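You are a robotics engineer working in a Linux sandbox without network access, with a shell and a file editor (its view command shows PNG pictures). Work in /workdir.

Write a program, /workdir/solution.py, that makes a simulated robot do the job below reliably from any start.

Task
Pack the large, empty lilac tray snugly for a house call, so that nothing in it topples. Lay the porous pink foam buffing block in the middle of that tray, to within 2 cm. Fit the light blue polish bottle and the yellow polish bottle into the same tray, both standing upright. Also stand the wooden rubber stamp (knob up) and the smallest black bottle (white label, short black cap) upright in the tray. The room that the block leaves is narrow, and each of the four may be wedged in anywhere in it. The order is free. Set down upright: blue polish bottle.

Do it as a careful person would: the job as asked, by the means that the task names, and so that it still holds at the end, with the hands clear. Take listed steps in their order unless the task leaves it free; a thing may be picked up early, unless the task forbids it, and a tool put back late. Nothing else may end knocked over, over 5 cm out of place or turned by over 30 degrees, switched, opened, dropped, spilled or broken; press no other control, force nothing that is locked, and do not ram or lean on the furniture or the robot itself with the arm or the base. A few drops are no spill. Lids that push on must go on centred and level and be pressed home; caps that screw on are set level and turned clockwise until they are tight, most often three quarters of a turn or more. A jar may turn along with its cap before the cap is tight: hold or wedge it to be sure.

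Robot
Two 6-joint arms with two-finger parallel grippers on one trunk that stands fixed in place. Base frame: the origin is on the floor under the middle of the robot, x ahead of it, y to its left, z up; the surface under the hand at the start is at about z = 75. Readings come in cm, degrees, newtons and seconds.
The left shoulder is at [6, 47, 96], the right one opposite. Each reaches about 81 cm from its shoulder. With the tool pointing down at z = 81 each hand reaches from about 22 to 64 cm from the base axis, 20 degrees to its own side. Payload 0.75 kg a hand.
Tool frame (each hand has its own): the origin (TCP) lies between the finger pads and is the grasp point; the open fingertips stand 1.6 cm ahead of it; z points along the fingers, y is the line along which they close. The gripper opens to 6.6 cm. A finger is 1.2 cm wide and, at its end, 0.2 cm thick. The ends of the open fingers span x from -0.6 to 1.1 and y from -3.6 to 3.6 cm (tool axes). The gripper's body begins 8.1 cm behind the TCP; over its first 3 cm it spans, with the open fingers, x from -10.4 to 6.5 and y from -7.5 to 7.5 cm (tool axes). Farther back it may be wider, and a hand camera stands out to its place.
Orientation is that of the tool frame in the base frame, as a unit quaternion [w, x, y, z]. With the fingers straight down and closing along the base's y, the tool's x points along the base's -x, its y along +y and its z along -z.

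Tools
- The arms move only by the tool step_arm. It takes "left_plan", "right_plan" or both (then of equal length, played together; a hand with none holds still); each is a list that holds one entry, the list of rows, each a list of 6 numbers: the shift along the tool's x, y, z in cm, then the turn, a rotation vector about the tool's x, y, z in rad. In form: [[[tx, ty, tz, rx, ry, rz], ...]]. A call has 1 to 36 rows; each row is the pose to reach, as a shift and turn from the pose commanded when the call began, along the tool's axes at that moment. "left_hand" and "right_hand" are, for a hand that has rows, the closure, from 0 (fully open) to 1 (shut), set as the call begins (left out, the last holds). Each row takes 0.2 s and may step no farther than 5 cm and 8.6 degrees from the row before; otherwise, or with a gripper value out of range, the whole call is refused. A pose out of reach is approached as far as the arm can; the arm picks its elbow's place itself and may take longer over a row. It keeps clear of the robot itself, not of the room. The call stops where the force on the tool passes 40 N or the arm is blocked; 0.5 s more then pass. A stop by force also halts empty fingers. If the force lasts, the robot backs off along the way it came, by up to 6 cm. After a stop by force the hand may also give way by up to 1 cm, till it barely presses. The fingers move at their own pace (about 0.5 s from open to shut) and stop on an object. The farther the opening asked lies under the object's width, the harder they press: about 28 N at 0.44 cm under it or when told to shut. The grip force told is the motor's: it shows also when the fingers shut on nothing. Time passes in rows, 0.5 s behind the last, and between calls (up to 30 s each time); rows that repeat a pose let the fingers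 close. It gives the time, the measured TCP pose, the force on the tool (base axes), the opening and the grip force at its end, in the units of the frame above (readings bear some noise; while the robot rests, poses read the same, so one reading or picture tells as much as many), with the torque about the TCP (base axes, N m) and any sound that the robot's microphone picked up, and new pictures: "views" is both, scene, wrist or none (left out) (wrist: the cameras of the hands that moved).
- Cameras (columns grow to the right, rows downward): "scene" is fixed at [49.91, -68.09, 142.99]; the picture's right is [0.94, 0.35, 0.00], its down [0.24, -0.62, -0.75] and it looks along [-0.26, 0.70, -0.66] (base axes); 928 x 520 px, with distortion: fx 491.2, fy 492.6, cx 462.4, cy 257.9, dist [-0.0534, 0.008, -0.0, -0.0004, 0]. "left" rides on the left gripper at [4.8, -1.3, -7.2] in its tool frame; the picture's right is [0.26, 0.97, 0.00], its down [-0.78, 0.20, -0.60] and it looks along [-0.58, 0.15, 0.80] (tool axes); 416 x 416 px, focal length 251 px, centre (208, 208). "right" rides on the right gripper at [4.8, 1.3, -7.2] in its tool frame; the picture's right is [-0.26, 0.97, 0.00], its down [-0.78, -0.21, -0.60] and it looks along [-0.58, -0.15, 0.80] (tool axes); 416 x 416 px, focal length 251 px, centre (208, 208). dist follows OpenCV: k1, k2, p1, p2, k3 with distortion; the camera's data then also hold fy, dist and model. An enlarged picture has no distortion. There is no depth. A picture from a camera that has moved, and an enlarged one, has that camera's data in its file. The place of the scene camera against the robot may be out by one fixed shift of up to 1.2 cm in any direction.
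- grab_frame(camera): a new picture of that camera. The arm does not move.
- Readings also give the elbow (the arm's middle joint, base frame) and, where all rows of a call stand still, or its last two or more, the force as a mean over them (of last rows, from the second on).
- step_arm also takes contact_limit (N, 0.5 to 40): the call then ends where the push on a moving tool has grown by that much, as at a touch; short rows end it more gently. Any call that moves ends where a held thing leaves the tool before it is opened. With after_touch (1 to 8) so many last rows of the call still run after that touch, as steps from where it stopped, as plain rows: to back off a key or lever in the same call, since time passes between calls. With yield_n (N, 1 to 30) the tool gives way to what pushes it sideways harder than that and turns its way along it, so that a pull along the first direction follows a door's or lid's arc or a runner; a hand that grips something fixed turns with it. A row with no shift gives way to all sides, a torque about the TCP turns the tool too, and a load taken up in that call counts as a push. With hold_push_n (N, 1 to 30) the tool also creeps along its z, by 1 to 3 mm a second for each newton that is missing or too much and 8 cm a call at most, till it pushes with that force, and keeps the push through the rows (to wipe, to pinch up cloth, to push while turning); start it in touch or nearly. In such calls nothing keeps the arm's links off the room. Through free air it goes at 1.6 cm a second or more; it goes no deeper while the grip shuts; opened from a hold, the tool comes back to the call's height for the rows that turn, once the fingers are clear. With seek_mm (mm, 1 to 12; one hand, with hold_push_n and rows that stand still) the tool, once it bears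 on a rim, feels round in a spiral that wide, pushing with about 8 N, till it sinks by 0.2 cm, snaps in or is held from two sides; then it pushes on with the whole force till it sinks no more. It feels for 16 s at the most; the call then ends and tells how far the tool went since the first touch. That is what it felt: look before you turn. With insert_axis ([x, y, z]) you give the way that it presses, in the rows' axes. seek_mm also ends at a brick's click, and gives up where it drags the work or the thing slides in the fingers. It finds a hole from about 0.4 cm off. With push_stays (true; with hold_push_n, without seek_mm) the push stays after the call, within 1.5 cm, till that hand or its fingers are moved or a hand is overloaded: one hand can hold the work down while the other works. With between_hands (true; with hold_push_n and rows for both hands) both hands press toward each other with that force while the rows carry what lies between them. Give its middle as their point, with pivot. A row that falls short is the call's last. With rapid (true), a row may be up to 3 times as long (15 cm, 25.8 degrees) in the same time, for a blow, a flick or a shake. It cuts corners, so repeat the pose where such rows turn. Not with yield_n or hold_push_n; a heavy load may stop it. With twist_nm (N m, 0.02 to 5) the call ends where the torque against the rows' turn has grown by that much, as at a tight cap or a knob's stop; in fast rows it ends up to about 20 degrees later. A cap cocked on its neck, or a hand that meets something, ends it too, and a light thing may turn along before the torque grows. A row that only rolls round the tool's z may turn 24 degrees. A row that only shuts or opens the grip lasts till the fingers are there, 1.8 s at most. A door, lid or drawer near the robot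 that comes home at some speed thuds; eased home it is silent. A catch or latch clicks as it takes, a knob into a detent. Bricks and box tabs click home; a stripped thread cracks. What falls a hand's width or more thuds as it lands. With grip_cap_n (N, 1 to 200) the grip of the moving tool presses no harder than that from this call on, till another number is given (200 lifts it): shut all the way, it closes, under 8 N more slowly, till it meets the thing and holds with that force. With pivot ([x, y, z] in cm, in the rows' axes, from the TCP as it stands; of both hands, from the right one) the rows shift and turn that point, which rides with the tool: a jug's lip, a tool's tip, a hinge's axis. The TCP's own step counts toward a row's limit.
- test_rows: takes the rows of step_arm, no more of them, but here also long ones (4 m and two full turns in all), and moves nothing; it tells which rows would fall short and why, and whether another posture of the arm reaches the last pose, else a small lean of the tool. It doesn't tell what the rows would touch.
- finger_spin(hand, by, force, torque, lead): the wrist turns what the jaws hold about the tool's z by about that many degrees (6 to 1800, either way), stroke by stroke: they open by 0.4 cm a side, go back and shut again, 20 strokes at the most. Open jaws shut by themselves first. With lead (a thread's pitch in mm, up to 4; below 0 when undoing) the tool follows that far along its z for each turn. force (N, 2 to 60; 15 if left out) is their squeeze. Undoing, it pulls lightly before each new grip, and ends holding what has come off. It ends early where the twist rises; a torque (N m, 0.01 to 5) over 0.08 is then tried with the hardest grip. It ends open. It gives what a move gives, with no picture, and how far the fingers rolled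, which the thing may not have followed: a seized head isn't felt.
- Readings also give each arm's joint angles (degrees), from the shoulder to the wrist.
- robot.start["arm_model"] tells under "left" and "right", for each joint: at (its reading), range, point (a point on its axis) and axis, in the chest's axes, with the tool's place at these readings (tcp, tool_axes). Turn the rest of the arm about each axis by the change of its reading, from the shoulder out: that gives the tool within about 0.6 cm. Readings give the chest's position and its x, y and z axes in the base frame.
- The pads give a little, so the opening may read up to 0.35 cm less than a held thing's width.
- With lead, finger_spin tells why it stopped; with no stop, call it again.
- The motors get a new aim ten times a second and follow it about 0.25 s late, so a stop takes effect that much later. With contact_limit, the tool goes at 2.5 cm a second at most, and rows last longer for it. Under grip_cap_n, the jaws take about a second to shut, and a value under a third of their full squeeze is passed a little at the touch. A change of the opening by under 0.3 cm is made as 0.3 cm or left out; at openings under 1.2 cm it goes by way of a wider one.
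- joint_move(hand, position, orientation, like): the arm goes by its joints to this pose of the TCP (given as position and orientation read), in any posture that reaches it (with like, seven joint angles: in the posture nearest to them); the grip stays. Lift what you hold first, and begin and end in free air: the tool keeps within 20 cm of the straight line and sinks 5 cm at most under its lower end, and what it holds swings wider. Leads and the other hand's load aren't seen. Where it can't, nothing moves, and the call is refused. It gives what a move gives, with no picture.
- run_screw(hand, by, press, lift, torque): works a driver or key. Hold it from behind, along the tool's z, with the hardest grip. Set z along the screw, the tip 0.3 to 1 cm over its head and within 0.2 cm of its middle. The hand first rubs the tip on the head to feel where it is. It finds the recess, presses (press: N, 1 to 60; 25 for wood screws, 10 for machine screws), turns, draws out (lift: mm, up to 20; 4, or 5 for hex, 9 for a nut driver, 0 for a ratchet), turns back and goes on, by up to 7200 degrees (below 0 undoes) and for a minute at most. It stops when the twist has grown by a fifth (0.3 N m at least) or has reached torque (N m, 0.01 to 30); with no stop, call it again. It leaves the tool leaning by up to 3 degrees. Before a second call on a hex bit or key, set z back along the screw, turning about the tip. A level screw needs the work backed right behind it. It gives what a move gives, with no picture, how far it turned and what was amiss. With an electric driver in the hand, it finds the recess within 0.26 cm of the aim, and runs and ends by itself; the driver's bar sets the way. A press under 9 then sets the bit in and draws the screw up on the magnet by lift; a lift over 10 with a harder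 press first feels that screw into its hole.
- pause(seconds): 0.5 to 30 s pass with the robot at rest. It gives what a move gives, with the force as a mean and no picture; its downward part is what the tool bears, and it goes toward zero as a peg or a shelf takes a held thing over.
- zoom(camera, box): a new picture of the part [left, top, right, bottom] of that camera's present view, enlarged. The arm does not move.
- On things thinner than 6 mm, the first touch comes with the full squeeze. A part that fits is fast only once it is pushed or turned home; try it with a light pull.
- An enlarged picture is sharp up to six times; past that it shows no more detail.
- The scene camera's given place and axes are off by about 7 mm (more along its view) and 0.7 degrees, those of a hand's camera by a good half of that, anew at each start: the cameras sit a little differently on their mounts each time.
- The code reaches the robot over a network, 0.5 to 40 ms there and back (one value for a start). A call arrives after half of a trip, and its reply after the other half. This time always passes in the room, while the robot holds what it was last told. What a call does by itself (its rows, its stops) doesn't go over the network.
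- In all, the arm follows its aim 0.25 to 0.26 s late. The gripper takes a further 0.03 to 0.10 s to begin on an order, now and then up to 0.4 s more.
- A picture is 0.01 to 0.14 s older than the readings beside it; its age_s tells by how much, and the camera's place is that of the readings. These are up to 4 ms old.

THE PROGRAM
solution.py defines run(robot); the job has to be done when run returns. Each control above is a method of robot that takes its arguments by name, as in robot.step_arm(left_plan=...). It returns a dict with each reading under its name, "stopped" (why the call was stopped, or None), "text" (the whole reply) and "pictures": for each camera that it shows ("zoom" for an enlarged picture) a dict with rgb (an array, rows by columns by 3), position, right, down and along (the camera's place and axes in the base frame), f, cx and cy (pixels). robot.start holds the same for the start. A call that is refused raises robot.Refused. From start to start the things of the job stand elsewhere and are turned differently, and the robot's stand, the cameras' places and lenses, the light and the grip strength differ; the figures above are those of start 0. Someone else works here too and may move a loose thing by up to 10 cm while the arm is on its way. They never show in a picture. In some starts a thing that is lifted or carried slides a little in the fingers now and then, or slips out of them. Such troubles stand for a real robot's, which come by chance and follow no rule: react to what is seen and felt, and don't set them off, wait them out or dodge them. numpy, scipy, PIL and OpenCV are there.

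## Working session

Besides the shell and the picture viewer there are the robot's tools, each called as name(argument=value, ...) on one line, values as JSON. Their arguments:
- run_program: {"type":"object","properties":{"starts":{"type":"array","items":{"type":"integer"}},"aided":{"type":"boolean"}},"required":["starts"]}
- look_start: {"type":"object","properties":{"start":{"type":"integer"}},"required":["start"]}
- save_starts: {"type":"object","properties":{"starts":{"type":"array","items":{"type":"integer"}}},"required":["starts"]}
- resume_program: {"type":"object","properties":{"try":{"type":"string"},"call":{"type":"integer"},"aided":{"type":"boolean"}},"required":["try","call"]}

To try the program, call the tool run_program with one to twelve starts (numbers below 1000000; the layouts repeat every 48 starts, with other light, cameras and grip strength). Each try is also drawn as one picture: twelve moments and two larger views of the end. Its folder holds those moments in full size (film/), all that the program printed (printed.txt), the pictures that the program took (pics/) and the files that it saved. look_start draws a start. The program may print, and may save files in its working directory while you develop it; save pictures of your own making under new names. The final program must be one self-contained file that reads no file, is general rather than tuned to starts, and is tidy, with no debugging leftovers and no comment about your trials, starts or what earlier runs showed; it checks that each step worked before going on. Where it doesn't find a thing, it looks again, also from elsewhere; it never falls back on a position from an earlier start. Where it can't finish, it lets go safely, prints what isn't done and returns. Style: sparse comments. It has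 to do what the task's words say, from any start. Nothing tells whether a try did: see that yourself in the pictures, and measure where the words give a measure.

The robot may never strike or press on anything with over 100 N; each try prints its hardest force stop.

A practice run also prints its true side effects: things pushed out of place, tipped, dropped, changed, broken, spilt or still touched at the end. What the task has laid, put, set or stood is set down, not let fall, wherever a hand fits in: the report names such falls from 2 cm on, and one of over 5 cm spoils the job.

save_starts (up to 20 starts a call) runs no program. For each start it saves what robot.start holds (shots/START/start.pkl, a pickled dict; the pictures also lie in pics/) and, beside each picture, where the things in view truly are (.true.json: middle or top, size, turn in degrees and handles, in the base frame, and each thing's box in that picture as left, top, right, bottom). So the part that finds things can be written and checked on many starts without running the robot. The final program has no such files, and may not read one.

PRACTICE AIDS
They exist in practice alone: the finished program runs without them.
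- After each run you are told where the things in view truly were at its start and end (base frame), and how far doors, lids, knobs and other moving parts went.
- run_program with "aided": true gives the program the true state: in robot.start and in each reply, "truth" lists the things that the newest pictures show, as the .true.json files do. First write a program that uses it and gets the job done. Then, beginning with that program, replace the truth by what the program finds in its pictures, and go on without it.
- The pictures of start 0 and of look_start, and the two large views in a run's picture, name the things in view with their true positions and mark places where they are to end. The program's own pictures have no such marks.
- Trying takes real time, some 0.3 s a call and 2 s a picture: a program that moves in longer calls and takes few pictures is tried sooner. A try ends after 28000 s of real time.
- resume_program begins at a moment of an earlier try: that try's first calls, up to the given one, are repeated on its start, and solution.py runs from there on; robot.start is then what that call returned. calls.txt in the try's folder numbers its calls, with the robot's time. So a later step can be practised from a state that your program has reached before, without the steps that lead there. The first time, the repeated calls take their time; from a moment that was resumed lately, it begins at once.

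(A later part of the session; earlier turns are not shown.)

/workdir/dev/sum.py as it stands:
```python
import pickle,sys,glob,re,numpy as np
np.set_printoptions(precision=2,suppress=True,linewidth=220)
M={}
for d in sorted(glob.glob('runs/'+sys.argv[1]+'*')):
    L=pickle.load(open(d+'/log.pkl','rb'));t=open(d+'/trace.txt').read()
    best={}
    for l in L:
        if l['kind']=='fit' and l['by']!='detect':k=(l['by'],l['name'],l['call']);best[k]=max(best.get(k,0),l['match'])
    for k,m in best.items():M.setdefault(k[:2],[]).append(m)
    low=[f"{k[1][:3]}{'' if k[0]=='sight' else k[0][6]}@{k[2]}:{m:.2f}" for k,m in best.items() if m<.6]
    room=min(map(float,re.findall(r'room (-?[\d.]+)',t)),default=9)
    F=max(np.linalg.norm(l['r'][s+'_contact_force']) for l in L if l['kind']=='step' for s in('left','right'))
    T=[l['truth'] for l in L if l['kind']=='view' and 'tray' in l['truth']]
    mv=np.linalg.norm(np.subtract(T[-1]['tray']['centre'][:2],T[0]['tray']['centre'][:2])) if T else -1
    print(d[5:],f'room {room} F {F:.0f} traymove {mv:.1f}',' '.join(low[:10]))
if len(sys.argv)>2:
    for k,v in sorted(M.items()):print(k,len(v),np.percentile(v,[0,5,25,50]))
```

run_program(starts=[110029,113258,110933,125859,120600,125119,125633,146641,141996,144022,138870,100713], aided=true)

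```text
start 110029: the program ran to its end; ended at 599 s after 336 calls; force stops 0; side effects: none; picture: runs/030_start110029/film.png
truly, at the start (base frame, cm): buffing block middle [24.2, -11.8, 76.2], turned 0.0 degrees; swab tray top [44.0, 6.1, 75.4], turned -85.0 degrees; primer bottle middle [32.0, 32.0, 77.4], turned -90.0 degrees; rubber stamp middle [30.8, -30.2, 78.3], turned -169.0 degrees; sky polish bottle middle [40.0, 23.0, 77.4], turned -90.0 degrees; lemon polish bottle middle [40.0, -13.0, 77.4], turned -90.0 degrees; lemon brush cap middle [40.0, -13.0, 78.9], turned -90.0 degrees; sky brush cap middle [40.0, 23.0, 78.9], turned -90.0 degrees; primer brush cap middle [32.0, 32.0, 78.7], turned -90.0 degrees; practice nail middle [50.5, -16.5, 78.6], turned 0.0 degrees; practice nail middle [51.1, -21.7, 78.6], turned 0.0 degrees; gold nail stand middle [50.5, -16.5, 76.8], turned 0.0 degrees; swab tray middle [44.0, 6.1, 75.9], turned -85.0 degrees; practice nail middle [50.5, -26.9, 78.6], turned 0.0 degrees; silver nail stand middle [51.1, -21.7, 76.8], turned 0.0 degrees; pink nail stand middle [50.5, -26.9, 76.8], turned 0.0 degrees
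truly, at the end (base frame, cm): buffing block middle [45.3, 5.9, 76.6], turned -73.0 degrees; swab tray top [44.1, 6.0, 75.4], turned -85.0 degrees; primer bottle middle [47.0, 9.9, 77.8], turned -57.0 degrees; rubber stamp middle [41.3, 8.9, 78.7], turned -174.0 degrees; sky polish bottle middle [42.0, 5.9, 77.8], turned -41.0 degrees; lemon polish bottle middle [43.0, 2.6, 77.8], turned -31.0 degrees; practice nail middle [51.1, -32.1, 78.6], turned 0.0 degrees; practice nail middle [50.5, -26.9, 78.6], turned 0.0 degrees; emery board middle [48.8, -49.5, 75.2], turned -88.0 degrees; black nail stand middle [51.1, -32.1, 76.8], turned 0.0 degrees; pink nail stand middle [50.5, -26.9, 76.8], turned 0.0 degrees; practice nail middle [51.1, -21.7, 78.6], turned 0.0 degrees; silver nail stand middle [51.1, -21.7, 76.8], turned 0.0 degrees; practice nail middle [50.5, -16.5, 78.6], turned 0.0 degrees; primer brush cap middle [47.0, 9.9, 79.1], turned -57.0 degrees; gold nail stand middle [50.5, -16.5, 76.8], turned 0.0 degrees
truly, parts that move: ninety second button slides from 0 (shut) to 2 (open) mm: -0 at the start, -0 to -0 on the way, -0 at the end
Trying again: injected
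Trying again: the left arm was stopped: stopped in row 8 (left hand): the held thing left the tool; the commanded pose is now the measured one
All five things are in the tray.
[336] END real 1043s

start 113258: the program ran to its end; ended at 488 s after 282 calls; force stops 0; side effects: none; picture: runs/030_start113258/film.png
truly, at the start (base frame, cm): buffing block middle [33.0, -11.1, 76.2], turned 0.0 degrees; swab tray top [43.3, -0.4, 75.4], turned -6.0 degrees; primer bottle middle [32.0, 22.0, 77.4], turned -90.0 degrees; rubber stamp middle [34.4, -22.2, 78.3], turned 16.0 degrees; sky polish bottle middle [40.0, 13.0, 77.4], turned -90.0 degrees; lemon polish bottle middle [40.0, -23.0, 77.4], turned -90.0 degrees; lemon brush cap middle [40.0, -23.0, 78.9], turned -90.0 degrees; sky brush cap middle [40.0, 13.0, 78.9], turned -90.0 degrees; primer brush cap middle [32.0, 22.0, 78.7], turned -90.0 degrees; practice nail middle [50.5, -26.5, 78.6], turned 0.0 degrees; practice nail middle [51.1, -31.7, 78.6], turned 0.0 degrees; gold nail stand middle [50.5, -26.5, 76.8], turned 0.0 degrees; practice nail middle [50.5, -36.9, 78.6], turned 0.0 degrees; silver nail stand middle [51.1, -31.7, 76.8], turned 0.0 degrees; swab tray middle [43.3, -0.4, 75.9], turned -6.0 degrees; pink nail stand middle [50.5, -36.9, 76.8], turned 0.0 degrees
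truly, at the end (base frame, cm): buffing block middle [43.6, -1.0, 76.6], turned -19.0 degrees; swab tray top [43.5, -0.1, 75.4], turned -7.0 degrees; primer bottle middle [39.6, -2.4, 77.8], turned -156.0 degrees; rubber stamp middle [40.4, 2.9, 78.7], turned 84.0 degrees; sky polish bottle middle [43.9, 2.1, 77.8], turned 10.0 degrees; lemon polish bottle middle [47.4, 1.0, 77.8], turned -22.0 degrees; practice nail middle [50.5, -36.9, 78.6], turned 0.0 degrees; practice nail middle [51.1, -42.1, 78.6], turned 0.0 degrees; practice nail middle [51.1, -31.7, 78.6], turned 0.0 degrees; pink nail stand middle [50.5, -36.9, 76.8], turned 0.0 degrees; black nail stand middle [51.1, -42.1, 76.8], turned 0.0 degrees; practice nail middle [50.5, -26.5, 78.6], turned 0.0 degrees; silver nail stand middle [51.1, -31.7, 76.8], turned 0.0 degrees; gold nail stand middle [50.5, -26.5, 76.8], turned 0.0 degrees; emery board middle [48.8, -59.5, 75.2], turned -88.0 degrees; rhinestone box lid middle [60.4, -41.5, 77.2], turned to -0.0 degrees (shut 0.0, open 115.0)
truly, parts that move: thirty second button slides from 0 (shut) to 2 (open) mm: -0 at the start, -0 to -0 on the way, -0 at the end; sixty second button slides from 0 (shut) to 2 (open) mm: -0 at the start, -0 to -0 on the way, -0 at the end; ninety second button slides from 0 (shut) to 2 (open) mm: -0 at the start, -0 to -0 on the way, -0 at the end; rhinestone box lid turns from 0 (shut) to 115 (open) degrees: -0 at the start, -0 to -0 on the way, -0 at the end
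Trying again: injected
All five things are in the tray.
[282] END real 848s

start 110933: the program ran to its end; ended at 559 s after 324 calls; force stops 0; side effects: none; picture: runs/030_start110933/film.png
truly, at the start (base frame, cm): buffing block middle [34.5, -7.5, 76.2], turned 0.0 degrees; swab tray top [30.8, 3.9, 75.4], turned 159.0 degrees; primer bottle middle [27.0, 27.0, 77.4], turned -90.0 degrees; rubber stamp middle [38.1, -25.4, 78.3], turned -41.0 degrees; sky polish bottle middle [35.0, 18.0, 77.4], turned -90.0 degrees; lemon polish bottle middle [35.0, -18.0, 77.4], turned -90.0 degrees; lemon brush cap middle [35.0, -18.0, 78.9], turned -90.0 degrees; sky brush cap middle [35.0, 18.0, 78.9], turned -90.0 degrees; primer brush cap middle [27.0, 27.0, 78.7], turned -90.0 degrees; practice nail middle [45.5, -21.5, 78.6], turned 0.0 degrees; ninety second button middle [47.0, 39.0, 85.0], slid to -0.0 (shut 0.0, open 0.2); gold nail stand middle [45.5, -21.5, 76.8], turned 0.0 degrees; practice nail middle [46.1, -26.7, 78.6], turned 0.0 degrees; swab tray middle [30.8, 3.9, 75.9], turned 159.0 degrees; sixty second button middle [47.0, 43.0, 85.0], slid to -0.0 (shut 0.0, open 0.2); silver nail stand middle [46.1, -26.7, 76.8], turned 0.0 degrees
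truly, at the end (base frame, cm): buffing block middle [30.3, 3.3, 76.6], turned -34.0 degrees; swab tray top [30.5, 4.2, 75.4], turned 157.0 degrees; primer bottle middle [26.1, 2.9, 77.8], turned -66.0 degrees; rubber stamp middle [28.4, 7.9, 78.7], turned -29.0 degrees; sky polish bottle middle [31.3, 6.4, 77.8], turned -177.0 degrees; lemon polish bottle middle [34.3, 4.8, 77.8], turned -72.0 degrees; ninety second button middle [47.0, 39.0, 85.0], slid to -0.0 (shut 0.0, open 0.2); sixty second button middle [47.0, 43.0, 85.0], slid to -0.0 (shut 0.0, open 0.2); practice nail middle [46.1, -37.1, 78.6], turned 0.0 degrees; practice nail middle [45.5, -31.9, 78.6], turned 0.0 degrees; black nail stand middle [46.1, -37.1, 76.8], turned 0.0 degrees; gel curing lamp middle [52.5, 43.0, 80.0], turned -90.0 degrees; practice nail middle [46.1, -26.7, 78.6], turned 0.0 degrees; pink nail stand middle [45.5, -31.9, 76.8], turned 0.0 degrees; emery board middle [43.8, -54.5, 75.2], turned -88.0 degrees; practice nail middle [45.5, -21.5, 78.6], turned 0.0 degrees
truly, parts that move: ninety second button slides from 0 (shut) to 2 (open) mm: -0 at the start, -0 to -0 on the way, -0 at the end; sixty second button slides from 0 (shut) to 2 (open) mm: -0 at the start, -0 to -0 on the way, -0 at the end; rhinestone box lid turns from 0 (shut) to 115 (open) degrees: -0 at the start, -0 to -0 on the way, -0 at the end
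Trying again: the buffing block is no longer under the hand
Trying again: injected
Trying again: the black bottle has met something on its way down
All five things are in the tray.
[324] END real 990s

start 125859: the program ran to its end; ended at 518 s after 300 calls; force stops 0; side effects: none; picture: runs/030_start125859/film.png
truly, at the start (base frame, cm): buffing block middle [33.2, -15.3, 76.2], turned 0.0 degrees; swab tray top [33.8, 11.6, 75.4], turned 150.0 degrees; primer bottle middle [37.0, 27.0, 77.4], turned -90.0 degrees; rubber stamp middle [27.2, -23.4, 78.3], turned 48.0 degrees; sky polish bottle middle [45.0, 18.0, 77.4], turned -90.0 degrees; lemon polish bottle middle [45.0, -18.0, 77.4], turned -90.0 degrees; lemon brush cap middle [45.0, -18.0, 78.9], turned -90.0 degrees; primer brush cap middle [37.0, 27.0, 78.7], turned -90.0 degrees; sky brush cap middle [45.0, 18.0, 78.9], turned -90.0 degrees; swab tray middle [33.8, 11.6, 75.9], turned 150.0 degrees; practice nail middle [55.5, -21.5, 78.6], turned 0.0 degrees; gold nail stand middle [55.5, -21.5, 76.8], turned 0.0 degrees; practice nail middle [56.1, -26.7, 78.6], turned 0.0 degrees; silver nail stand middle [56.1, -26.7, 76.8], turned 0.0 degrees; pink nail stand middle [55.5, -31.9, 76.8], turned 0.0 degrees; ninety second button middle [57.0, 39.0, 85.0], slid to -0.0 (shut 0.0, open 0.2)
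truly, at the end (base frame, cm): buffing block middle [33.8, 10.3, 76.6], turned 139.0 degrees; swab tray top [34.0, 11.3, 75.4], turned 151.0 degrees; primer bottle middle [29.4, 10.6, 77.8], turned -121.0 degrees; rubber stamp middle [32.3, 15.3, 78.7], turned 60.0 degrees; sky polish bottle middle [35.1, 13.3, 77.8], turned -103.0 degrees; lemon polish bottle middle [37.8, 11.1, 77.8], turned -65.0 degrees; ninety second button middle [57.0, 39.0, 85.0], slid to -0.0 (shut 0.0, open 0.2); sixty second button middle [57.0, 43.0, 85.0], slid to -0.0 (shut 0.0, open 0.2); thirty second button middle [57.0, 47.0, 85.0], slid to -0.0 (shut 0.0, open 0.2); sky brush cap middle [35.1, 13.3, 79.3], turned -103.0 degrees; primer brush cap middle [29.4, 10.6, 79.1], turned -121.0 degrees; lemon brush cap middle [37.8, 11.1, 79.3], turned -65.0 degrees; practice nail middle [56.1, -37.1, 78.6], turned 0.0 degrees; practice nail middle [55.5, -31.9, 78.6], turned 0.0 degrees; black nail stand middle [56.1, -37.1, 76.8], turned 0.0 degrees; practice nail middle [56.1, -26.7, 78.6], turned 0.0 degrees
truly, parts that move: ninety second button slides from 0 (shut) to 2 (open) mm: -0 at the start, -0 to -0 on the way, -0 at the end; sixty second button slides from 0 (shut) to 2 (open) mm: -0 at the start, -0 to -0 on the way, -0 at the end; thirty second button slides from 0 (shut) to 2 (open) mm: -0 at the start, -0 to -0 on the way, -0 at the end; rhinestone box lid turns from 0 (shut) to 115 (open) degrees: -0 at the start, -0 to -0 on the way, -0 at the end
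Trying again: the buffing block is no longer under the hand
Trying again: injected
All five things are in the tray.
[300] END real 856s

start 120600: the program ran to its end; ended at 525 s after 298 calls; force stops 0; side effects: none; picture: runs/030_start120600/film.png
truly, at the start (base frame, cm): buffing block middle [27.7, -19.9, 76.2], turned 0.0 degrees; swab tray top [27.8, -3.6, 75.4], turned -77.0 degrees; primer bottle middle [32.0, 27.0, 77.4], turned -90.0 degrees; rubber stamp middle [35.2, -16.7, 78.3], turned 38.0 degrees; sky polish bottle middle [40.0, 18.0, 77.4], turned -90.0 degrees; lemon polish bottle middle [40.0, -18.0, 77.4], turned -90.0 degrees; lemon brush cap middle [40.0, -18.0, 78.9], turned -90.0 degrees; sky brush cap middle [40.0, 18.0, 78.9], turned -90.0 degrees; primer brush cap middle [32.0, 27.0, 78.7], turned -90.0 degrees; practice nail middle [50.5, -21.5, 78.6], turned 0.0 degrees; practice nail middle [51.1, -26.7, 78.6], turned 0.0 degrees; practice nail middle [50.5, -31.9, 78.6], turned 0.0 degrees; gold nail stand middle [50.5, -21.5, 76.8], turned 0.0 degrees; silver nail stand middle [51.1, -26.7, 76.8], turned 0.0 degrees; pink nail stand middle [50.5, -31.9, 76.8], turned 0.0 degrees; swab tray middle [27.8, -3.6, 75.9], turned -77.0 degrees
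truly, at the end (base frame, cm): buffing block middle [28.8, -3.1, 76.6], turned 92.0 degrees; swab tray top [27.9, -3.5, 75.4], turned -76.0 degrees; primer bottle middle [31.6, -6.6, 77.8], turned -72.0 degrees; rubber stamp middle [26.1, -7.6, 78.7], turned 103.0 degrees; sky polish bottle middle [25.6, -4.3, 77.8], turned -102.0 degrees; lemon polish bottle middle [25.4, -0.8, 77.8], turned -63.0 degrees; practice nail middle [51.1, -37.1, 78.6], turned 0.0 degrees; practice nail middle [50.5, -31.9, 78.6], turned 0.0 degrees; black nail stand middle [51.1, -37.1, 76.8], turned 0.0 degrees; practice nail middle [51.1, -26.7, 78.6], turned 0.0 degrees; pink nail stand middle [50.5, -31.9, 76.8], turned 0.0 degrees; emery board middle [48.8, -54.5, 75.2], turned -88.0 degrees; practice nail middle [50.5, -21.5, 78.6], turned 0.0 degrees; silver nail stand middle [51.1, -26.7, 76.8], turned 0.0 degrees; gold nail stand middle [50.5, -21.5, 76.8], turned 0.0 degrees; primer brush cap middle [31.6, -6.6, 79.1], turned -72.0 degrees
truly, parts that move: ninety second button slides from 0 (shut) to 2 (open) mm: -0 at the start, -0 to -0 on the way, -0 at the end
Trying again: the buffing block is no longer under the hand
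Trying again: injected
All five things are in the tray.
[298] END real 931s

start 125119: the program ran to its end; ended at 404 s after 242 calls; force stops 0; side effects: none; picture: runs/030_start125119/film.png
truly, at the start (base frame, cm): buffing block middle [42.6, -17.6, 76.2], turned 0.0 degrees; swab tray top [39.8, 1.4, 75.4], turned -4.0 degrees; primer bottle middle [37.0, 22.0, 77.4], turned -90.0 degrees; rubber stamp middle [33.5, -34.4, 78.3], turned 120.0 degrees; sky polish bottle middle [45.0, 13.0, 77.4], turned -90.0 degrees; lemon polish bottle middle [45.0, -23.0, 77.4], turned -90.0 degrees; sky brush cap middle [45.0, 13.0, 78.9], turned -90.0 degrees; primer brush cap middle [37.0, 22.0, 78.7], turned -90.0 degrees; lemon brush cap middle [45.0, -23.0, 78.9], turned -90.0 degrees; swab tray middle [39.8, 1.4, 75.9], turned -4.0 degrees; practice nail middle [55.5, -26.5, 78.6], turned 0.0 degrees; practice nail middle [56.1, -31.7, 78.6], turned 0.0 degrees; gold nail stand middle [55.5, -26.5, 76.8], turned 0.0 degrees; practice nail middle [55.5, -36.9, 78.6], turned 0.0 degrees; silver nail stand middle [56.1, -31.7, 76.8], turned 0.0 degrees; ninety second button middle [57.0, 34.0, 85.0], slid to -0.0 (shut 0.0, open 0.2)
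truly, at the end (base frame, cm): buffing block middle [40.1, 0.4, 76.6], turned -15.0 degrees; swab tray top [39.9, 1.4, 75.4], turned -4.0 degrees; primer bottle middle [36.1, -1.3, 77.8], turned -121.0 degrees; rubber stamp middle [36.7, 4.4, 78.7], turned 86.0 degrees; sky polish bottle middle [40.0, 3.7, 77.8], turned -93.0 degrees; lemon polish bottle middle [43.5, 2.9, 77.8], turned -48.0 degrees; sixty second button middle [57.0, 38.0, 85.0], slid to -0.0 (shut 0.0, open 0.2); thirty second button middle [57.0, 42.0, 85.0], slid to -0.0 (shut 0.0, open 0.2); ninety second button middle [57.0, 34.0, 85.0], slid to -0.0 (shut 0.0, open 0.2); practice nail middle [55.5, -36.9, 78.6], turned 0.0 degrees; practice nail middle [56.1, -42.1, 78.6], turned 0.0 degrees; practice nail middle [56.1, -31.7, 78.6], turned 0.0 degrees; pink nail stand middle [55.5, -36.9, 76.8], turned 0.0 degrees; practice nail middle [55.5, -26.5, 78.6], turned 0.0 degrees; black nail stand middle [56.1, -42.1, 76.8], turned 0.0 degrees; silver nail stand middle [56.1, -31.7, 76.8], turned 0.0 degrees
truly, parts that move: ninety second button slides from 0 (shut) to 2 (open) mm: -0 at the start, -0 to -0 on the way, -0 at the end; sixty second button slides from 0 (shut) to 2 (open) mm: -0 at the start, -0 to -0 on the way, -0 at the end; thirty second button slides from 0 (shut) to 2 (open) mm: -0 at the start, -0 to -0 on the way, -0 at the end; rhinestone box lid turns from 0 (shut) to 115 (open) degrees: -0 at the start, -0 to -0 on the way, -0 at the end
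Trying again: injected
All five things are in the tray.
[242] END real 716s

start 125633: the program ran to its end; ended at 490 s after 285 calls; force stops 0; side effects: none; picture: runs/030_start125633/film.png
truly, at the start (base frame, cm): buffing block middle [25.6, -23.8, 76.2], turned 0.0 degrees; swab tray top [38.8, -4.2, 75.4], turned 99.0 degrees; primer bottle middle [32.0, 22.0, 77.4], turned -90.0 degrees; rubber stamp middle [39.4, -37.5, 78.3], turned 112.0 degrees; sky polish bottle middle [40.0, 13.0, 77.4], turned -90.0 degrees; lemon polish bottle middle [40.0, -23.0, 77.4], turned -90.0 degrees; sky brush cap middle [40.0, 13.0, 78.9], turned -90.0 degrees; primer brush cap middle [32.0, 22.0, 78.7], turned -90.0 degrees; swab tray middle [38.8, -4.2, 75.9], turned 99.0 degrees; lemon brush cap middle [40.0, -23.0, 78.9], turned -90.0 degrees; practice nail middle [50.5, -26.5, 78.6], turned 0.0 degrees; practice nail middle [51.1, -31.7, 78.6], turned 0.0 degrees; quilted arm rest middle [60.8, -1.6, 77.2]; practice nail middle [50.5, -36.9, 78.6], turned 0.0 degrees; gold nail stand middle [50.5, -26.5, 76.8], turned 0.0 degrees; silver nail stand middle [51.1, -31.7, 76.8], turned 0.0 degrees
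truly, at the end (base frame, cm): buffing block middle [39.8, -3.9, 76.6], turned -92.0 degrees; swab tray top [38.9, -4.1, 75.4], turned 99.0 degrees; primer bottle middle [42.4, -7.2, 77.8], turned -129.0 degrees; rubber stamp middle [36.7, -8.1, 78.7], turned -171.0 degrees; sky polish bottle middle [36.5, -4.8, 77.8], turned -125.0 degrees; lemon polish bottle middle [36.5, -1.5, 77.8], turned -71.0 degrees; practice nail middle [50.5, -36.9, 78.6], turned 0.0 degrees; practice nail middle [51.1, -42.1, 78.6], turned 0.0 degrees; practice nail middle [51.1, -31.7, 78.6], turned 0.0 degrees; pink nail stand middle [50.5, -36.9, 76.8], turned 0.0 degrees; black nail stand middle [51.1, -42.1, 76.8], turned 0.0 degrees; practice nail middle [50.5, -26.5, 78.6], turned 0.0 degrees; silver nail stand middle [51.1, -31.7, 76.8], turned 0.0 degrees; gold nail stand middle [50.5, -26.5, 76.8], turned 0.0 degrees; emery board middle [48.8, -59.5, 75.2], turned -88.0 degrees; rhinestone box lid middle [60.4, -41.5, 77.2], turned to -0.0 degrees (shut 0.0, open 115.0)
truly, parts that move: thirty second button slides from 0 (shut) to 2 (open) mm: -0 at the start, -0 to -0 on the way, -0 at the end; ninety second button slides from 0 (shut) to 2 (open) mm: -0 at the start, -0 to -0 on the way, -0 at the end; sixty second button slides from 0 (shut) to 2 (open) mm: -0 at the start, -0 to -0 on the way, -0 at the end; rhinestone box lid turns from 0 (shut) to 115 (open) degrees: -0 at the start, -0 to -0 on the way, -0 at the end
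Trying again: injected
All five things are in the tray.
[285] END real 859s

start 146641: the program ran to its end; ended at 536 s after 344 calls; force stops 0; side effects: none; picture: runs/030_start146641/film.png
truly, at the start (base frame, cm): buffing block middle [29.5, -1.4, 76.2], turned 0.0 degrees; swab tray top [43.3, 11.1, 75.4], turned 173.0 degrees; primer bottle middle [37.0, 32.0, 77.4], turned -90.0 degrees; rubber stamp middle [41.8, -31.9, 78.3], turned -74.0 degrees; sky polish bottle middle [45.0, 23.0, 77.4], turned -90.0 degrees; lemon polish bottle middle [45.0, -13.0, 77.4], turned -90.0 degrees; primer brush cap middle [37.0, 32.0, 78.7], turned -90.0 degrees; sky brush cap middle [45.0, 23.0, 78.9], turned -90.0 degrees; lemon brush cap middle [45.0, -13.0, 78.9], turned -90.0 degrees; ninety second button middle [57.0, 44.0, 85.0], slid to -0.0 (shut 0.0, open 0.2); sixty second button middle [57.0, 48.0, 85.0], slid to -0.0 (shut 0.0, open 0.2); swab tray middle [43.3, 11.1, 75.9], turned 173.0 degrees; practice nail middle [55.5, -16.5, 78.6], turned 0.0 degrees; thirty second button middle [57.0, 52.0, 85.0], slid to -0.0 (shut 0.0, open 0.2); practice nail middle [56.1, -21.7, 78.6], turned 0.0 degrees; gold nail stand middle [55.5, -16.5, 76.8], turned 0.0 degrees
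truly, at the end (base frame, cm): buffing block middle [43.4, 10.0, 76.6], turned -19.0 degrees; swab tray top [43.4, 11.0, 75.4], turned 173.0 degrees; primer bottle middle [39.5, 8.5, 77.8], turned -1.0 degrees; rubber stamp middle [40.4, 14.1, 78.7], turned -6.0 degrees; sky polish bottle middle [43.6, 13.2, 77.8], turned -121.0 degrees; lemon polish bottle middle [47.1, 12.4, 77.8], turned -29.0 degrees; ninety second button middle [57.0, 44.0, 85.0], slid to -0.0 (shut 0.0, open 0.2); sixty second button middle [57.0, 48.0, 85.0], slid to -0.0 (shut 0.0, open 0.2); thirty second button middle [57.0, 52.0, 85.0], slid to -0.0 (shut 0.0, open 0.2); sky brush cap middle [43.6, 13.2, 79.3], turned -121.0 degrees; practice nail middle [56.1, -32.1, 78.6], turned 0.0 degrees; practice nail middle [55.5, -26.9, 78.6], turned 0.0 degrees; emery board middle [53.8, -49.5, 75.2], turned -88.0 degrees; lemon brush cap middle [47.1, 12.4, 79.3], turned -29.0 degrees; primer brush cap middle [39.5, 8.5, 79.1], turned -1.0 degrees; black nail stand middle [56.1, -32.1, 76.8], turned 0.0 degrees
truly, parts that move: ninety second button slides from 0 (shut) to 2 (open) mm: -0 at the start, -0 to -0 on the way, -0 at the end; sixty second button slides from 0 (shut) to 2 (open) mm: -0 at the start, -0 to -0 on the way, -0 at the end; thirty second button slides from 0 (shut) to 2 (open) mm: -0 at the start, -0 to -0 on the way, -0 at the end; rhinestone box lid turns from 0 (shut) to 115 (open) degrees: -0 at the start, -0 to -0 on the way, -0 at the end
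Trying again: the left arm was stopped: stopped in row 8 (left hand): the held thing left the tool; the commanded pose is now the measured one
Trying again: injected
All five things are in the tray.
[344] END real 914s

start 141996: the program ran to its end; ended at 725 s after 318 calls; force stops 0; side effects: primer bottle tipped; picture: runs/030_start141996/film.png
truly, at the start (base frame, cm): buffing block middle [26.7, -23.1, 76.2], turned 0.0 degrees; swab tray top [32.9, -7.0, 75.4], turned -12.0 degrees; primer bottle middle [27.0, 27.0, 77.4], turned -90.0 degrees; rubber stamp middle [20.5, -34.8, 78.3], turned 20.0 degrees; sky polish bottle middle [35.0, 18.0, 77.4], turned -90.0 degrees; lemon polish bottle middle [35.0, -18.0, 77.4], turned -90.0 degrees; sky brush cap middle [35.0, 18.0, 78.9], turned -90.0 degrees; lemon brush cap middle [35.0, -18.0, 78.9], turned -90.0 degrees; primer brush cap middle [27.0, 27.0, 78.7], turned -90.0 degrees; practice nail middle [45.5, -21.5, 78.6], turned 0.0 degrees; swab tray middle [32.9, -7.0, 75.9], turned -12.0 degrees; practice nail middle [46.1, -26.7, 78.6], turned 0.0 degrees; gold nail stand middle [45.5, -21.5, 76.8], turned 0.0 degrees; practice nail middle [45.5, -31.9, 78.6], turned 0.0 degrees; quilted arm rest middle [55.8, 3.4, 77.2]; silver nail stand middle [46.1, -26.7, 76.8], turned 0.0 degrees
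truly, at the end (base frame, cm): buffing block middle [33.3, -5.9, 76.6], turned 0.0 degrees; primer bottle middle [28.9, 4.4, 75.9], turned 94.0 degrees; rubber stamp middle [29.0, -9.0, 78.7], turned -12.0 degrees; sky polish bottle middle [32.4, -9.5, 77.8], turned -150.0 degrees; lemon polish bottle middle [36.0, -9.1, 77.8], turned -106.0 degrees; ninety second button middle [47.0, 39.0, 85.0], slid to -0.0 (shut 0.0, open 0.2); sixty second button middle [47.0, 43.0, 85.0], slid to -0.0 (shut 0.0, open 0.2); thirty second button middle [47.0, 47.0, 85.0], slid to -0.0 (shut 0.0, open 0.2); practice nail middle [46.1, -37.1, 78.6], turned 0.0 degrees; practice nail middle [45.5, -31.9, 78.6], turned 0.0 degrees; gel curing lamp middle [52.5, 43.0, 80.0], turned -90.0 degrees; black nail stand middle [46.1, -37.1, 76.8], turned 0.0 degrees; practice nail middle [46.1, -26.7, 78.6], turned 0.0 degrees; pink nail stand middle [45.5, -31.9, 76.8], turned 0.0 degrees; emery board middle [43.8, -54.5, 75.2], turned -88.0 degrees; practice nail middle [45.5, -21.5, 78.6], turned 0.0 degrees
truly, parts that move: ninety second button slides from 0 (shut) to 2 (open) mm: -0 at the start, -0 to -0 on the way, -0 at the end; sixty second button slides from 0 (shut) to 2 (open) mm: -0 at the start, -0 to -0 on the way, -0 at the end; thirty second button slides from 0 (shut) to 2 (open) mm: -0 at the start, -0 to -0 on the way, -0 at the end
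Trying again: injected
Trying again: the black bottle has met something on its way down
Trying again: the black bottle has met something on its way down
Trying again: the black bottle has met something on its way down
Trying again: the black bottle has met something on its way down
Trying again: the black bottle has met something on its way down
Trying again: the black bottle has met something on its way down
Trying again: the black bottle has met something on its way down
Trying again: the black bottle has met something on its way down
Trying again: the black bottle has met something on its way down
Trying again: the black bottle has met something on its way down
Trying again: the black bottle has met something on its way down
Trying again: the black bottle has met something on its way down
Trying again: the black bottle has met something on its way down
Trying again: the black bottle has met something on its way down
Trying again: the black bottle has met something on its way down
Not packed: black bottle.
[318] END real 1419s

start 144022: the program ran to its end; ended at 487 s after 282 calls; force stops 0; side effects: none; picture: runs/030_start144022/film.png
truly, at the start (base frame, cm): buffing block middle [29.1, -12.7, 76.2], turned 0.0 degrees; swab tray top [36.8, -2.8, 75.4], turned 43.0 degrees; primer bottle middle [32.0, 22.0, 77.4], turned -90.0 degrees; rubber stamp middle [22.2, -28.3, 78.3], turned 14.0 degrees; sky polish bottle middle [40.0, 13.0, 77.4], turned -90.0 degrees; lemon polish bottle middle [40.0, -23.0, 77.4], turned -90.0 degrees; lemon brush cap middle [40.0, -23.0, 78.9], turned -90.0 degrees; sky brush cap middle [40.0, 13.0, 78.9], turned -90.0 degrees; primer brush cap middle [32.0, 22.0, 78.7], turned -90.0 degrees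; swab tray middle [36.8, -2.8, 75.9], turned 43.0 degrees; practice nail middle [50.5, -26.5, 78.6], turned 0.0 degrees; practice nail middle [51.1, -31.7, 78.6], turned 0.0 degrees; gold nail stand middle [50.5, -26.5, 76.8], turned 0.0 degrees; practice nail middle [50.5, -36.9, 78.6], turned 0.0 degrees; silver nail stand middle [51.1, -31.7, 76.8], turned 0.0 degrees; ninety second button middle [52.0, 34.0, 85.0], slid to -0.0 (shut 0.0, open 0.2)
truly, at the end (base frame, cm): buffing block middle [36.2, -2.0, 76.6], turned 55.0 degrees; swab tray top [36.8, -2.8, 75.4], turned 43.0 degrees; primer bottle middle [32.3, -3.3, 77.8], turned -149.0 degrees; rubber stamp middle [36.4, -7.0, 78.7], turned 44.0 degrees; sky polish bottle middle [38.5, -4.9, 77.8], turned -136.0 degrees; lemon polish bottle middle [40.4, -1.8, 77.8], turned -109.0 degrees; thirty second button middle [52.6, 41.9, 85.0], slid to -0.0 (shut 0.0, open 0.2); sixty second button middle [52.7, 37.9, 85.0], slid to -0.0 (shut 0.0, open 0.2); ninety second button middle [52.8, 33.9, 85.0], slid to -0.0 (shut 0.0, open 0.2); practice nail middle [50.5, -36.9, 78.6], turned 0.0 degrees; practice nail middle [51.1, -42.1, 78.6], turned 0.0 degrees; practice nail middle [51.1, -31.7, 78.6], turned 0.0 degrees; pink nail stand middle [50.5, -36.9, 76.8], turned 0.0 degrees; black nail stand middle [51.1, -42.1, 76.8], turned 0.0 degrees; practice nail middle [50.5, -26.5, 78.6], turned 0.0 degrees; silver nail stand middle [51.1, -31.7, 76.8], turned 0.0 degrees
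truly, parts that move: ninety second button slides from 0 (shut) to 2 (open) mm: -0 at the start, -0 to -0 on the way, -0 at the end; thirty second button slides from 0 (shut) to 2 (open) mm: -0 at the start, -0 to -0 on the way, -0 at the end; sixty second button slides from 0 (shut) to 2 (open) mm: -0 at the start, -0 to -0 on the way, -0 at the end
Trying again: injected
Trying again: the hand does not get to the black bottle
All five things are in the tray.
[282] END real 869s

start 138870: the program ran to its end; ended at 394 s after 236 calls; force stops 0; side effects: none; picture: runs/030_start138870/film.png
truly, at the start (base frame, cm): buffing block middle [39.0, -22.8, 76.2], turned 0.0 degrees; swab tray top [35.5, 0.7, 75.4], turned -141.0 degrees; primer bottle middle [37.0, 27.0, 77.4], turned -90.0 degrees; rubber stamp middle [34.8, -38.9, 78.3], turned 124.0 degrees; sky polish bottle middle [45.0, 18.0, 77.4], turned -90.0 degrees; lemon polish bottle middle [45.0, -18.0, 77.4], turned -90.0 degrees; sky brush cap middle [45.0, 18.0, 78.9], turned -90.0 degrees; lemon brush cap middle [45.0, -18.0, 78.9], turned -90.0 degrees; swab tray middle [35.5, 0.7, 75.9], turned -141.0 degrees; primer brush cap middle [37.0, 27.0, 78.7], turned -90.0 degrees; practice nail middle [55.5, -21.5, 78.6], turned 0.0 degrees; practice nail middle [56.1, -26.7, 78.6], turned 0.0 degrees; practice nail middle [55.5, -31.9, 78.6], turned 0.0 degrees; gold nail stand middle [55.5, -21.5, 76.8], turned 0.0 degrees; silver nail stand middle [56.1, -26.7, 76.8], turned 0.0 degrees; pink nail stand middle [55.5, -31.9, 76.8], turned 0.0 degrees
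truly, at the end (base frame, cm): buffing block middle [36.3, 0.1, 76.6], turned 27.0 degrees; swab tray top [35.5, 0.7, 75.4], turned -141.0 degrees; primer bottle middle [34.7, -3.9, 77.8], turned -55.0 degrees; rubber stamp middle [31.2, 0.6, 78.7], turned -141.0 degrees; sky polish bottle middle [34.0, 2.3, 77.8], turned -112.0 degrees; lemon polish bottle middle [37.1, 4.4, 77.8], turned -83.0 degrees; practice nail middle [56.1, -37.1, 78.6], turned 0.0 degrees; practice nail middle [55.5, -31.9, 78.6], turned 0.0 degrees; black nail stand middle [56.1, -37.1, 76.8], turned 0.0 degrees; practice nail middle [56.1, -26.7, 78.6], turned 0.0 degrees; pink nail stand middle [55.5, -31.9, 76.8], turned 0.0 degrees; emery board middle [53.8, -54.5, 75.2], turned -88.0 degrees; practice nail middle [55.5, -21.5, 78.6], turned 0.0 degrees; silver nail stand middle [56.1, -26.7, 76.8], turned 0.0 degrees; lemon brush cap middle [37.1, 4.4, 79.3], turned -83.0 degrees; primer brush cap middle [34.7, -3.9, 79.1], turned -55.0 degrees
truly, parts that move: rhinestone box lid turns from 0 (shut) to 115 (open) degrees: -0 at the start, -0 to -0 on the way, -0 at the end; ninety second button slides from 0 (shut) to 2 (open) mm: -0 at the start, -0 to -0 on the way, -0 at the end
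Trying again: injected
All five things are in the tray.
[236] END real 680s

start 100713: the program ran to its end; ended at 415 s after 244 calls; force stops 0; side effects: none; picture: runs/030_start100713/film.png
truly, at the start (base frame, cm): buffing block middle [32.1, -22.9, 76.2], turned 0.0 degrees; swab tray top [31.2, 7.3, 75.4], turned -82.0 degrees; primer bottle middle [32.0, 27.0, 77.4], turned -90.0 degrees; rubber stamp middle [41.4, -36.1, 78.3], turned 132.0 degrees; sky polish bottle middle [40.0, 18.0, 77.4], turned -90.0 degrees; lemon polish bottle middle [40.0, -18.0, 77.4], turned -90.0 degrees; sky brush cap middle [40.0, 18.0, 78.9], turned -90.0 degrees; lemon brush cap middle [40.0, -18.0, 78.9], turned -90.0 degrees; primer brush cap middle [32.0, 27.0, 78.7], turned -90.0 degrees; ninety second button middle [52.0, 39.0, 85.0], slid to -0.0 (shut 0.0, open 0.2); swab tray middle [31.2, 7.3, 75.9], turned -82.0 degrees; practice nail middle [50.5, -21.5, 78.6], turned 0.0 degrees; sixty second button middle [52.0, 43.0, 85.0], slid to -0.0 (shut 0.0, open 0.2); gold nail stand middle [50.5, -21.5, 76.8], turned 0.0 degrees; practice nail middle [51.1, -26.7, 78.6], turned 0.0 degrees; silver nail stand middle [51.1, -26.7, 76.8], turned 0.0 degrees
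truly, at the end (base frame, cm): buffing block middle [32.3, 7.4, 76.6], turned 110.0 degrees; swab tray top [31.3, 7.3, 75.4], turned -82.0 degrees; primer bottle middle [33.7, 11.4, 77.8], turned -118.0 degrees; rubber stamp middle [28.1, 10.3, 78.7], turned -172.0 degrees; sky polish bottle middle [29.2, 7.2, 77.8], turned -102.0 degrees; lemon polish bottle middle [30.2, 3.9, 77.8], turned -70.0 degrees; practice nail middle [51.1, -37.1, 78.6], turned 0.0 degrees; practice nail middle [50.5, -31.9, 78.6], turned 0.0 degrees; primer brush cap middle [33.7, 11.4, 79.1], turned -118.0 degrees; black nail stand middle [51.1, -37.1, 76.8], turned 0.0 degrees; practice nail middle [51.1, -26.7, 78.6], turned 0.0 degrees; pink nail stand middle [50.5, -31.9, 76.8], turned 0.0 degrees; practice nail middle [50.5, -21.5, 78.6], turned 0.0 degrees; emery board middle [48.8, -54.5, 75.2], turned -88.0 degrees; silver nail stand middle [51.1, -26.7, 76.8], turned 0.0 degrees; sky brush cap middle [29.2, 7.2, 79.3], turned -102.0 degrees
truly, parts that move: ninety second button slides from 0 (shut) to 2 (open) mm: -0 at the start, -0 to -0 on the way, -0 at the end; sixty second button slides from 0 (shut) to 2 (open) mm: -0 at the start, -0 to -0 on the way, -0 at the end; thirty second button slides from 0 (shut) to 2 (open) mm: -0 at the start, -0 to -0 on the way, -0 at the end; rhinestone box lid turns from 0 (shut) to 115 (open) degrees: -0 at the start, -0 to -0 on the way, -0 at the end
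Trying again: the right arm does not get to [ 33. -23.  79.]
All five things are in the tray.
[244] END real 737s
```

```bash
cd /workdir; export OMP_NUM_THREADS=1; python dev/sum.py 030 | cut -c1-200; awk '/injected/{f=1} f' runs/030_start141996/trace.txt | grep -v -E "packed |slipped" | cut -c1-200 | head -90
```

```text
030_start100713 room 0.31 F 25 traymove 0.1 
030_start110029 room 0.3 F 23 traymove 0.1 
030_start110933 room 0.3 F 32 traymove 0.4 buf@20:0.04
030_start113258 room 0.28 F 32 traymove 0.4 blup@182:0.58
030_start120600 room 0.33 F 24 traymove 0.1 buf@23:0.00 stap@282:0.57
030_start125119 room 0.31 F 24 traymove 0.1 
030_start125633 room 0.28 F 22 traymove 0.1 bufp@60:0.59
030_start125859 room 0.32 F 30 traymove 0.4 buf@47:0.37
030_start138870 room 0.33 F 25 traymove 0.0 
030_start141996 room 0.26 F 27 traymove 0.0 
030_start144022 room 0.32 F 24 traymove 0.0 blal@210:0.49
030_start146641 room 0.34 F 25 traymove 0.1 
[181   324s] TROUBLE injected {'buf': ([33.3, -5.9, 76.6], 0), 'bla': ([27.0, 26.9, 75.9], 91), 'sta': ([29.0, -9.0, 78.7], 0), 'blu': ([32.4, -9.5, 77.8], 0), 'yel': ([36.0, -9.1, 77.8], 0), 'tra': (
[182   326s]   move l [26.97 26.44 90.96] miss [-0.11 -0.03 -0.03] w 0.0
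[185   333s]   move l [ 28.    39.96 104.  ] miss [-0.03 -0.2  -0.52] w 6.6
[186   337s]   move r [32.18 -8.83 90.5 ] miss [-0.3  -0.02 -0.69] w 6.6
[187   337s]    fit fit_filled whole m=0.87 n=418 d [-0.24  0.11 -0.12] rot [ 0.6 -0.2  0.2]
[187   337s]    fit sight tray m=0.98 d [-0.25  0.11 -0.11] rot [ 0.6 -0.2  0.2] doubt 0.060 0.003
[187   337s]    room 0.31
[187   337s] PLAN black bottle left at [30.12 27.97 75.  ] tilt 22 reach/roll [26.12  0.94] spot None there [48.92 -0.23]
[188   341s]   move r [ 28.   -39.94 104.  ] miss [-0.   -0.29  0.33] w 6.6
[189   345s]   move l [25.31 27.58 87.5 ] miss [ 0.07 -0.37  0.26] w 6.6
[190   345s]    fit sight black bottle m=0.65 n=65 d [-2.76 -1.78 -1.41] rot [-7.4 -5.2  0. ]
[190   345s]    fit sight black bottle m=0.61 n=67 d [-2.89 -1.83 -1.14] rot [-7.4 -5.7 -0. ]
[190   345s] PLAN black bottle left at [26.07 28.04 75.  ] tilt 12 reach/roll [28.04 -1.66] spot None there [52.25 -0.22]
[192   357s]   move l [28.49 30.9  87.5 ] miss [-0.13 -0.1  -0.16] w 6.6
[193   357s]    fit sight black bottle m=0.43 n=61 d [-1.33  1.14  0.06] rot [-0.1  0.2 -0. ]
[193   357s]    fit sight black bottle m=0.57 n=54 d [ 0.45  0.48 -0.58] rot [-9.6 -2.4  0. ]
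[193   357s]    detect black bottle  0.55 [26.46 28.47 74.25]
[193   357s]    detect black bottle lying 0.77 [26.96 29.05 76.12]
[193   357s]    fit sight black bottle m=0.86 n=136 d [0.79 0.58 1.01] rot [-0.8  1.2 -1.8]
[193   357s]    fit sight black bottle m=0.60 n=121 d [-0.07  1.17 -1.09] rot [  0.5  -2.  -15.6]
[193   357s] PLAN black bottle left at [27.75 29.63 77.13] tilt 110 reach/roll [28.35 -2.02] spot [26.1  4.  76. ] there [47.1   1.15]
[194   389s]   move l [27.86 29.68 87.5 ] miss [ 0.05  0.02 -0.07] w 6.6
[195   389s]    fit sight black bottle m=0.87 n=149 d [ 0.05 -0.01 -0.02] rot [-0.5  0.8 -0. ]
[195   389s]    fit sight black bottle m=0.57 n=136 d [-0.77  0.73 -1.81] rot [  1.1  -2.9 -13. ]
[197   394s]   move l [22.6  26.89 87.5 ] miss [ 0.1  -0.15  0.39] w 3.76
[198   396s]   move l [22.6  26.89 80.76] miss [-0.11  0.   -0.1 ] w 3.76
[199   396s]    fit sight black bottle m=0.72 n=179 d [ 0.58 -1.53 -0.41] rot [-0.   0.9  0.9]
[199   396s]    fit sight black bottle m=0.89 n=180 d [ 0.77 -1.31  0.27] rot [ 1.9 -2.4  0.8]
[200   398s]   move l [23.37 25.48 80.73] miss [ 0.04 -0.05  0.01] w 3.76
[201   398s]    fit sight black bottle m=0.83 n=174 d [ 0.21 -0.04  0.25] rot [-0.1 -0.3 -0.4]
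[202   399s]   move l [23.56 25.47 78.37] miss [-0.01 -0.01  0.17] w 3.82
[203   399s]    fit sight black bottle m=0.81 n=213 d [ 0.14 -0.27 -0.08] rot [-1.1  0.4 -0.1]
[205   403s]    fit sight_load black bottle m=0.79 n=212 d [-0.02 -0.09 -0.19] rot [0.3 0.1 0. ]
[206   405s]   move l [28.88 28.12 85.2 ] miss [0.14 0.1  0.17] w 1.49
[207   405s]    fit sight_load black bottle m=0.85 n=214 d [0.01 0.   0.01] rot [ 0.2 -0.4  0. ]
[207   405s] PLAN black bottle left at [29.03 28.22 85.36] tilt 109 reach/roll None spot [23.1  4.  76. ] there [45.97  1.21]
[209   426s]   move l [23.1  4.  86.2] miss [ 0.04 -0.07 -0.43] w 1.49
[210   428s]   move l [23.1  4.  80. ] miss [ 0.03  0.06 -0.07] w 1.49
[211   428s]    fit sight_load black bottle m=0.87 n=213 d [-0.01 -0.03  0.07] rot [-0.6 -0.1 -0.1]
[212   430s]   move l [23.1  4.  77.5] miss [ 0.08 -0.05  0.37] w 1.49
[213   430s]    fit sight_load black bottle m=0.78 n=214 d [-0.18 -0.01 -0.36] rot [-0.2  4.  -0. ]
[213   430s] TROUBLE the black bottle has met something on its way down {'buf': ([33.3, -5.9, 76.6], 0), 'bla': ([25.8, 4.0, 76.0], 90), 'sta': ([29.0, -9.0, 78.7], 0), 'blu': ([32.4, -9.5, 77.8], 0),
[214   432s]   move l [23.24  3.95 85.2 ] miss [-0.08  0.14 -0.39] w 1.48
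[215   432s]    fit sight_load black bottle m=0.89 n=214 d [ 0.02 -0.02 -0.16] rot [-0.2  0.7 -0. ]
[215   432s] PLAN black bottle left at [23.08  4.07 84.96] tilt 114 reach/roll None spot [26.1  4.  76. ] there [46.17  1.17]
[216   445s]   move l [26.1  4.  86.2] miss [-0.11  0.02  0.05] w 1.48
[217   448s]   move l [26.1  4.  80. ] miss [ 0.06 -0.   -0.04] w 1.48
[218   448s]    fit sight_load black bottle m=0.87 n=214 d [ 0.   -0.01  0.03] rot [-0.1 -0.2 -0. ]
[219   449s]   move l [26.1  4.  77.5] miss [ 0.14 -0.15  0.33] w 1.49
[220   449s]    fit sight_load black bottle m=0.77 n=228 d [-0.22  0.04 -0.49] rot [0.6 5.  0.1]
[220   449s] TROUBLE the black bottle has met something on its way down {'buf': ([33.3, -5.9, 76.6], 0), 'bla': ([28.9, 4.0, 76.0], 90), 'sta': ([29.0, -9.0, 78.7], 0), 'blu': ([32.4, -9.5, 77.8], 0),
[221   451s]   move l [26.25  3.9  85.2 ] miss [-0.05  0.11 -0.28] w 1.48
[222   451s]    fit sight_load black bottle m=0.85 n=229 d [-0.   -0.01 -0.02] rot [-0.1  0.1 -0. ]
[222   451s] PLAN black bottle left at [26.2   4.   84.95] tilt 118 reach/roll None spot [26.1  4.  76. ] there [45.75  1.2 ]
[223   462s]   move l [26.1  4.  86.2] miss [ 0.08  0.09 -0.06] w 1.48
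[224   465s]   move l [26.1  4.  80. ] miss [-0.01 -0.13  0.09] w 1.48
[225   465s]    fit sight_load black bottle m=0.87 n=224 d [ 0.   -0.01  0.02] rot [-0.1 -0.1 -0. ]
[226   466s]   move l [26.1  4.  77.5] miss [ 0.13 -0.14  0.41] w 1.48
[227   466s]    fit sight_load black bottle m=0.78 n=247 d [-0.26 -0.02 -0.41] rot [-0.3  4.5 -0. ]
[227   466s] TROUBLE the black bottle has met something on its way down {'buf': ([33.3, -5.9, 76.6], 0), 'bla': ([29.0, 4.1, 76.0], 90), 'sta': ([29.0, -9.0, 78.7], 0), 'blu': ([32.4, -9.5, 77.8], 0),
[228   469s]   move l [26.27  3.85 85.2 ] miss [-0.08  0.1  -0.37] w 1.48
[229   469s]    fit sight_load black bottle m=0.83 n=248 d [ 0.01 -0.01 -0.02] rot [-0.  -0.1 -0. ]
[229   469s] PLAN black bottle left at [26.16  3.95 84.84] tilt 123 reach/roll None spot [26.1  4.  76. ] there [45.17  1.22]
[230   482s]   move l [26.1  4.  86.2] miss [ 0.03 -0.05 -0.02] w 1.48
[231   484s]   move l [26.1  4.  80. ] miss [ 0.01  0.14 -0.18] w 1.48
[232   484s]    fit sight_load black bottle m=0.82 n=244 d [ 0.01 -0.01  0.01] rot [-0.1 -0.1 -0. ]
[233   486s]   move l [26.1  4.  77.5] miss [ 0.13 -0.24  0.5 ] w 1.48
[234   486s]    fit sight_load black bottle m=0.78 n=260 d [-0.3   0.01 -0.39] rot [0.2 4.8 0. ]
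[234   486s] TROUBLE the black bottle has met something on its way down {'buf': ([33.3, -5.9, 76.6], 0), 'bla': ([29.0, 4.1, 76.0], 90), 'sta': ([29.0, -9.0, 78.7], 0), 'blu': ([32.4, -9.5, 77.8], 0),
[235   488s]   move l [26.27  3.8  85.2 ] miss [-0.17  0.12 -0.24] w 1.48
[236   488s]    fit sight_load black bottle m=0.80 n=261 d [ 0.02 -0.    0.04] rot [-0.1 -0.4 -0. ]
[236   488s] PLAN black bottle left at [26.12  3.91 84.92] tilt 127 reach/roll None spot [26.1  4.  76. ] there [44.81  1.25]
[237   502s]   move l [26.1  4.  86.2] miss [ 0.04 -0.   -0.1 ] w 1.48
[238   504s]   move l [26.1  4.  80. ] miss [ 0.03  0.05 -0.1 ] w 1.48
[239   504s]    fit sight_load black bottle m=0.83 n=257 d [ 0.01 -0.01  0.01] rot [-0.1 -0.  -0. ]
[240   506s]   move l [26.1  4.  77.5] miss [ 0.09 -0.17  0.49] w 1.48
[241   506s]    fit sight_load black bottle m=0.64 n=284 d [-0.26 -0.03 -0.34] rot [-0.3  3.7 -0. ]
[241   506s] TROUBLE the black bottle has met something on its way down {'buf': ([33.3, -5.9, 76.6], 0), 'bla': ([29.0, 4.3, 76.0], 89), 'sta': ([29.0, -9.0, 78.7], 0), 'blu': ([32.4, -9.5, 77.8], 0),
[242   509s]   move l [26.22  3.84 85.2 ] miss [-0.06  0.05 -0.28] w 1.48
[243   509s]    fit sight_load black bottle m=0.83 n=288 d [ 0.01 -0.01  0.  ] rot [-0.2 -0.  -0. ]
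[243   509s] PLAN black bottle left at [26.15  3.87 84.92] tilt 131 reach/roll None spot [26.1  4.  76. ] there [44.43  1.27]
[244   523s]   move l [26.1  4.  86.2] miss [ 0.03  0.02 -0.  ] w 1.48
[245   525s]   move l [26.1  4.  80. ] miss [-0.01  0.07 -0.2 ] w 1.48
[246   525s]    fit sight_load black bottle m=0.83 n=288 d [0.01 0.01 0.02] rot [ 0.1 -0.3  0. ]
[247   526s]   move l [26.1  4.  77.5] miss [ 0.06 -0.14  0.55] w 1.48
[248   526s]    fit sight_load black bottle m=0.81 n=382 d [-0.26  0.03 -0.31] rot [0.5 3.8 0. ]
[248   526s] TROUBLE the black bottle has met something on its way down {'buf': ([33.3, -5.9, 76.6], 0), 'bla': ([29.0, 4.4, 76.0], 89), 'sta': ([29.0, -9.0, 78.7], 0), 'blu': ([32.4, -9.5, 77.8], 0),
[249   529s]   move l [26.16  3.91 85.2 ] miss [-0.02  0.06 -0.25] w 1.48
[250   529s]    fit sight_load black bottle m=0.83 n=193 d [0.01 0.02 0.12] rot [ 0.1 -0.5  0. ]
[250   529s] PLAN black bottle left at [26.21  3.98 84.86] tilt 134 reach/roll None spot [26.1  4.  76. ] there [44.51  1.3 ]
```

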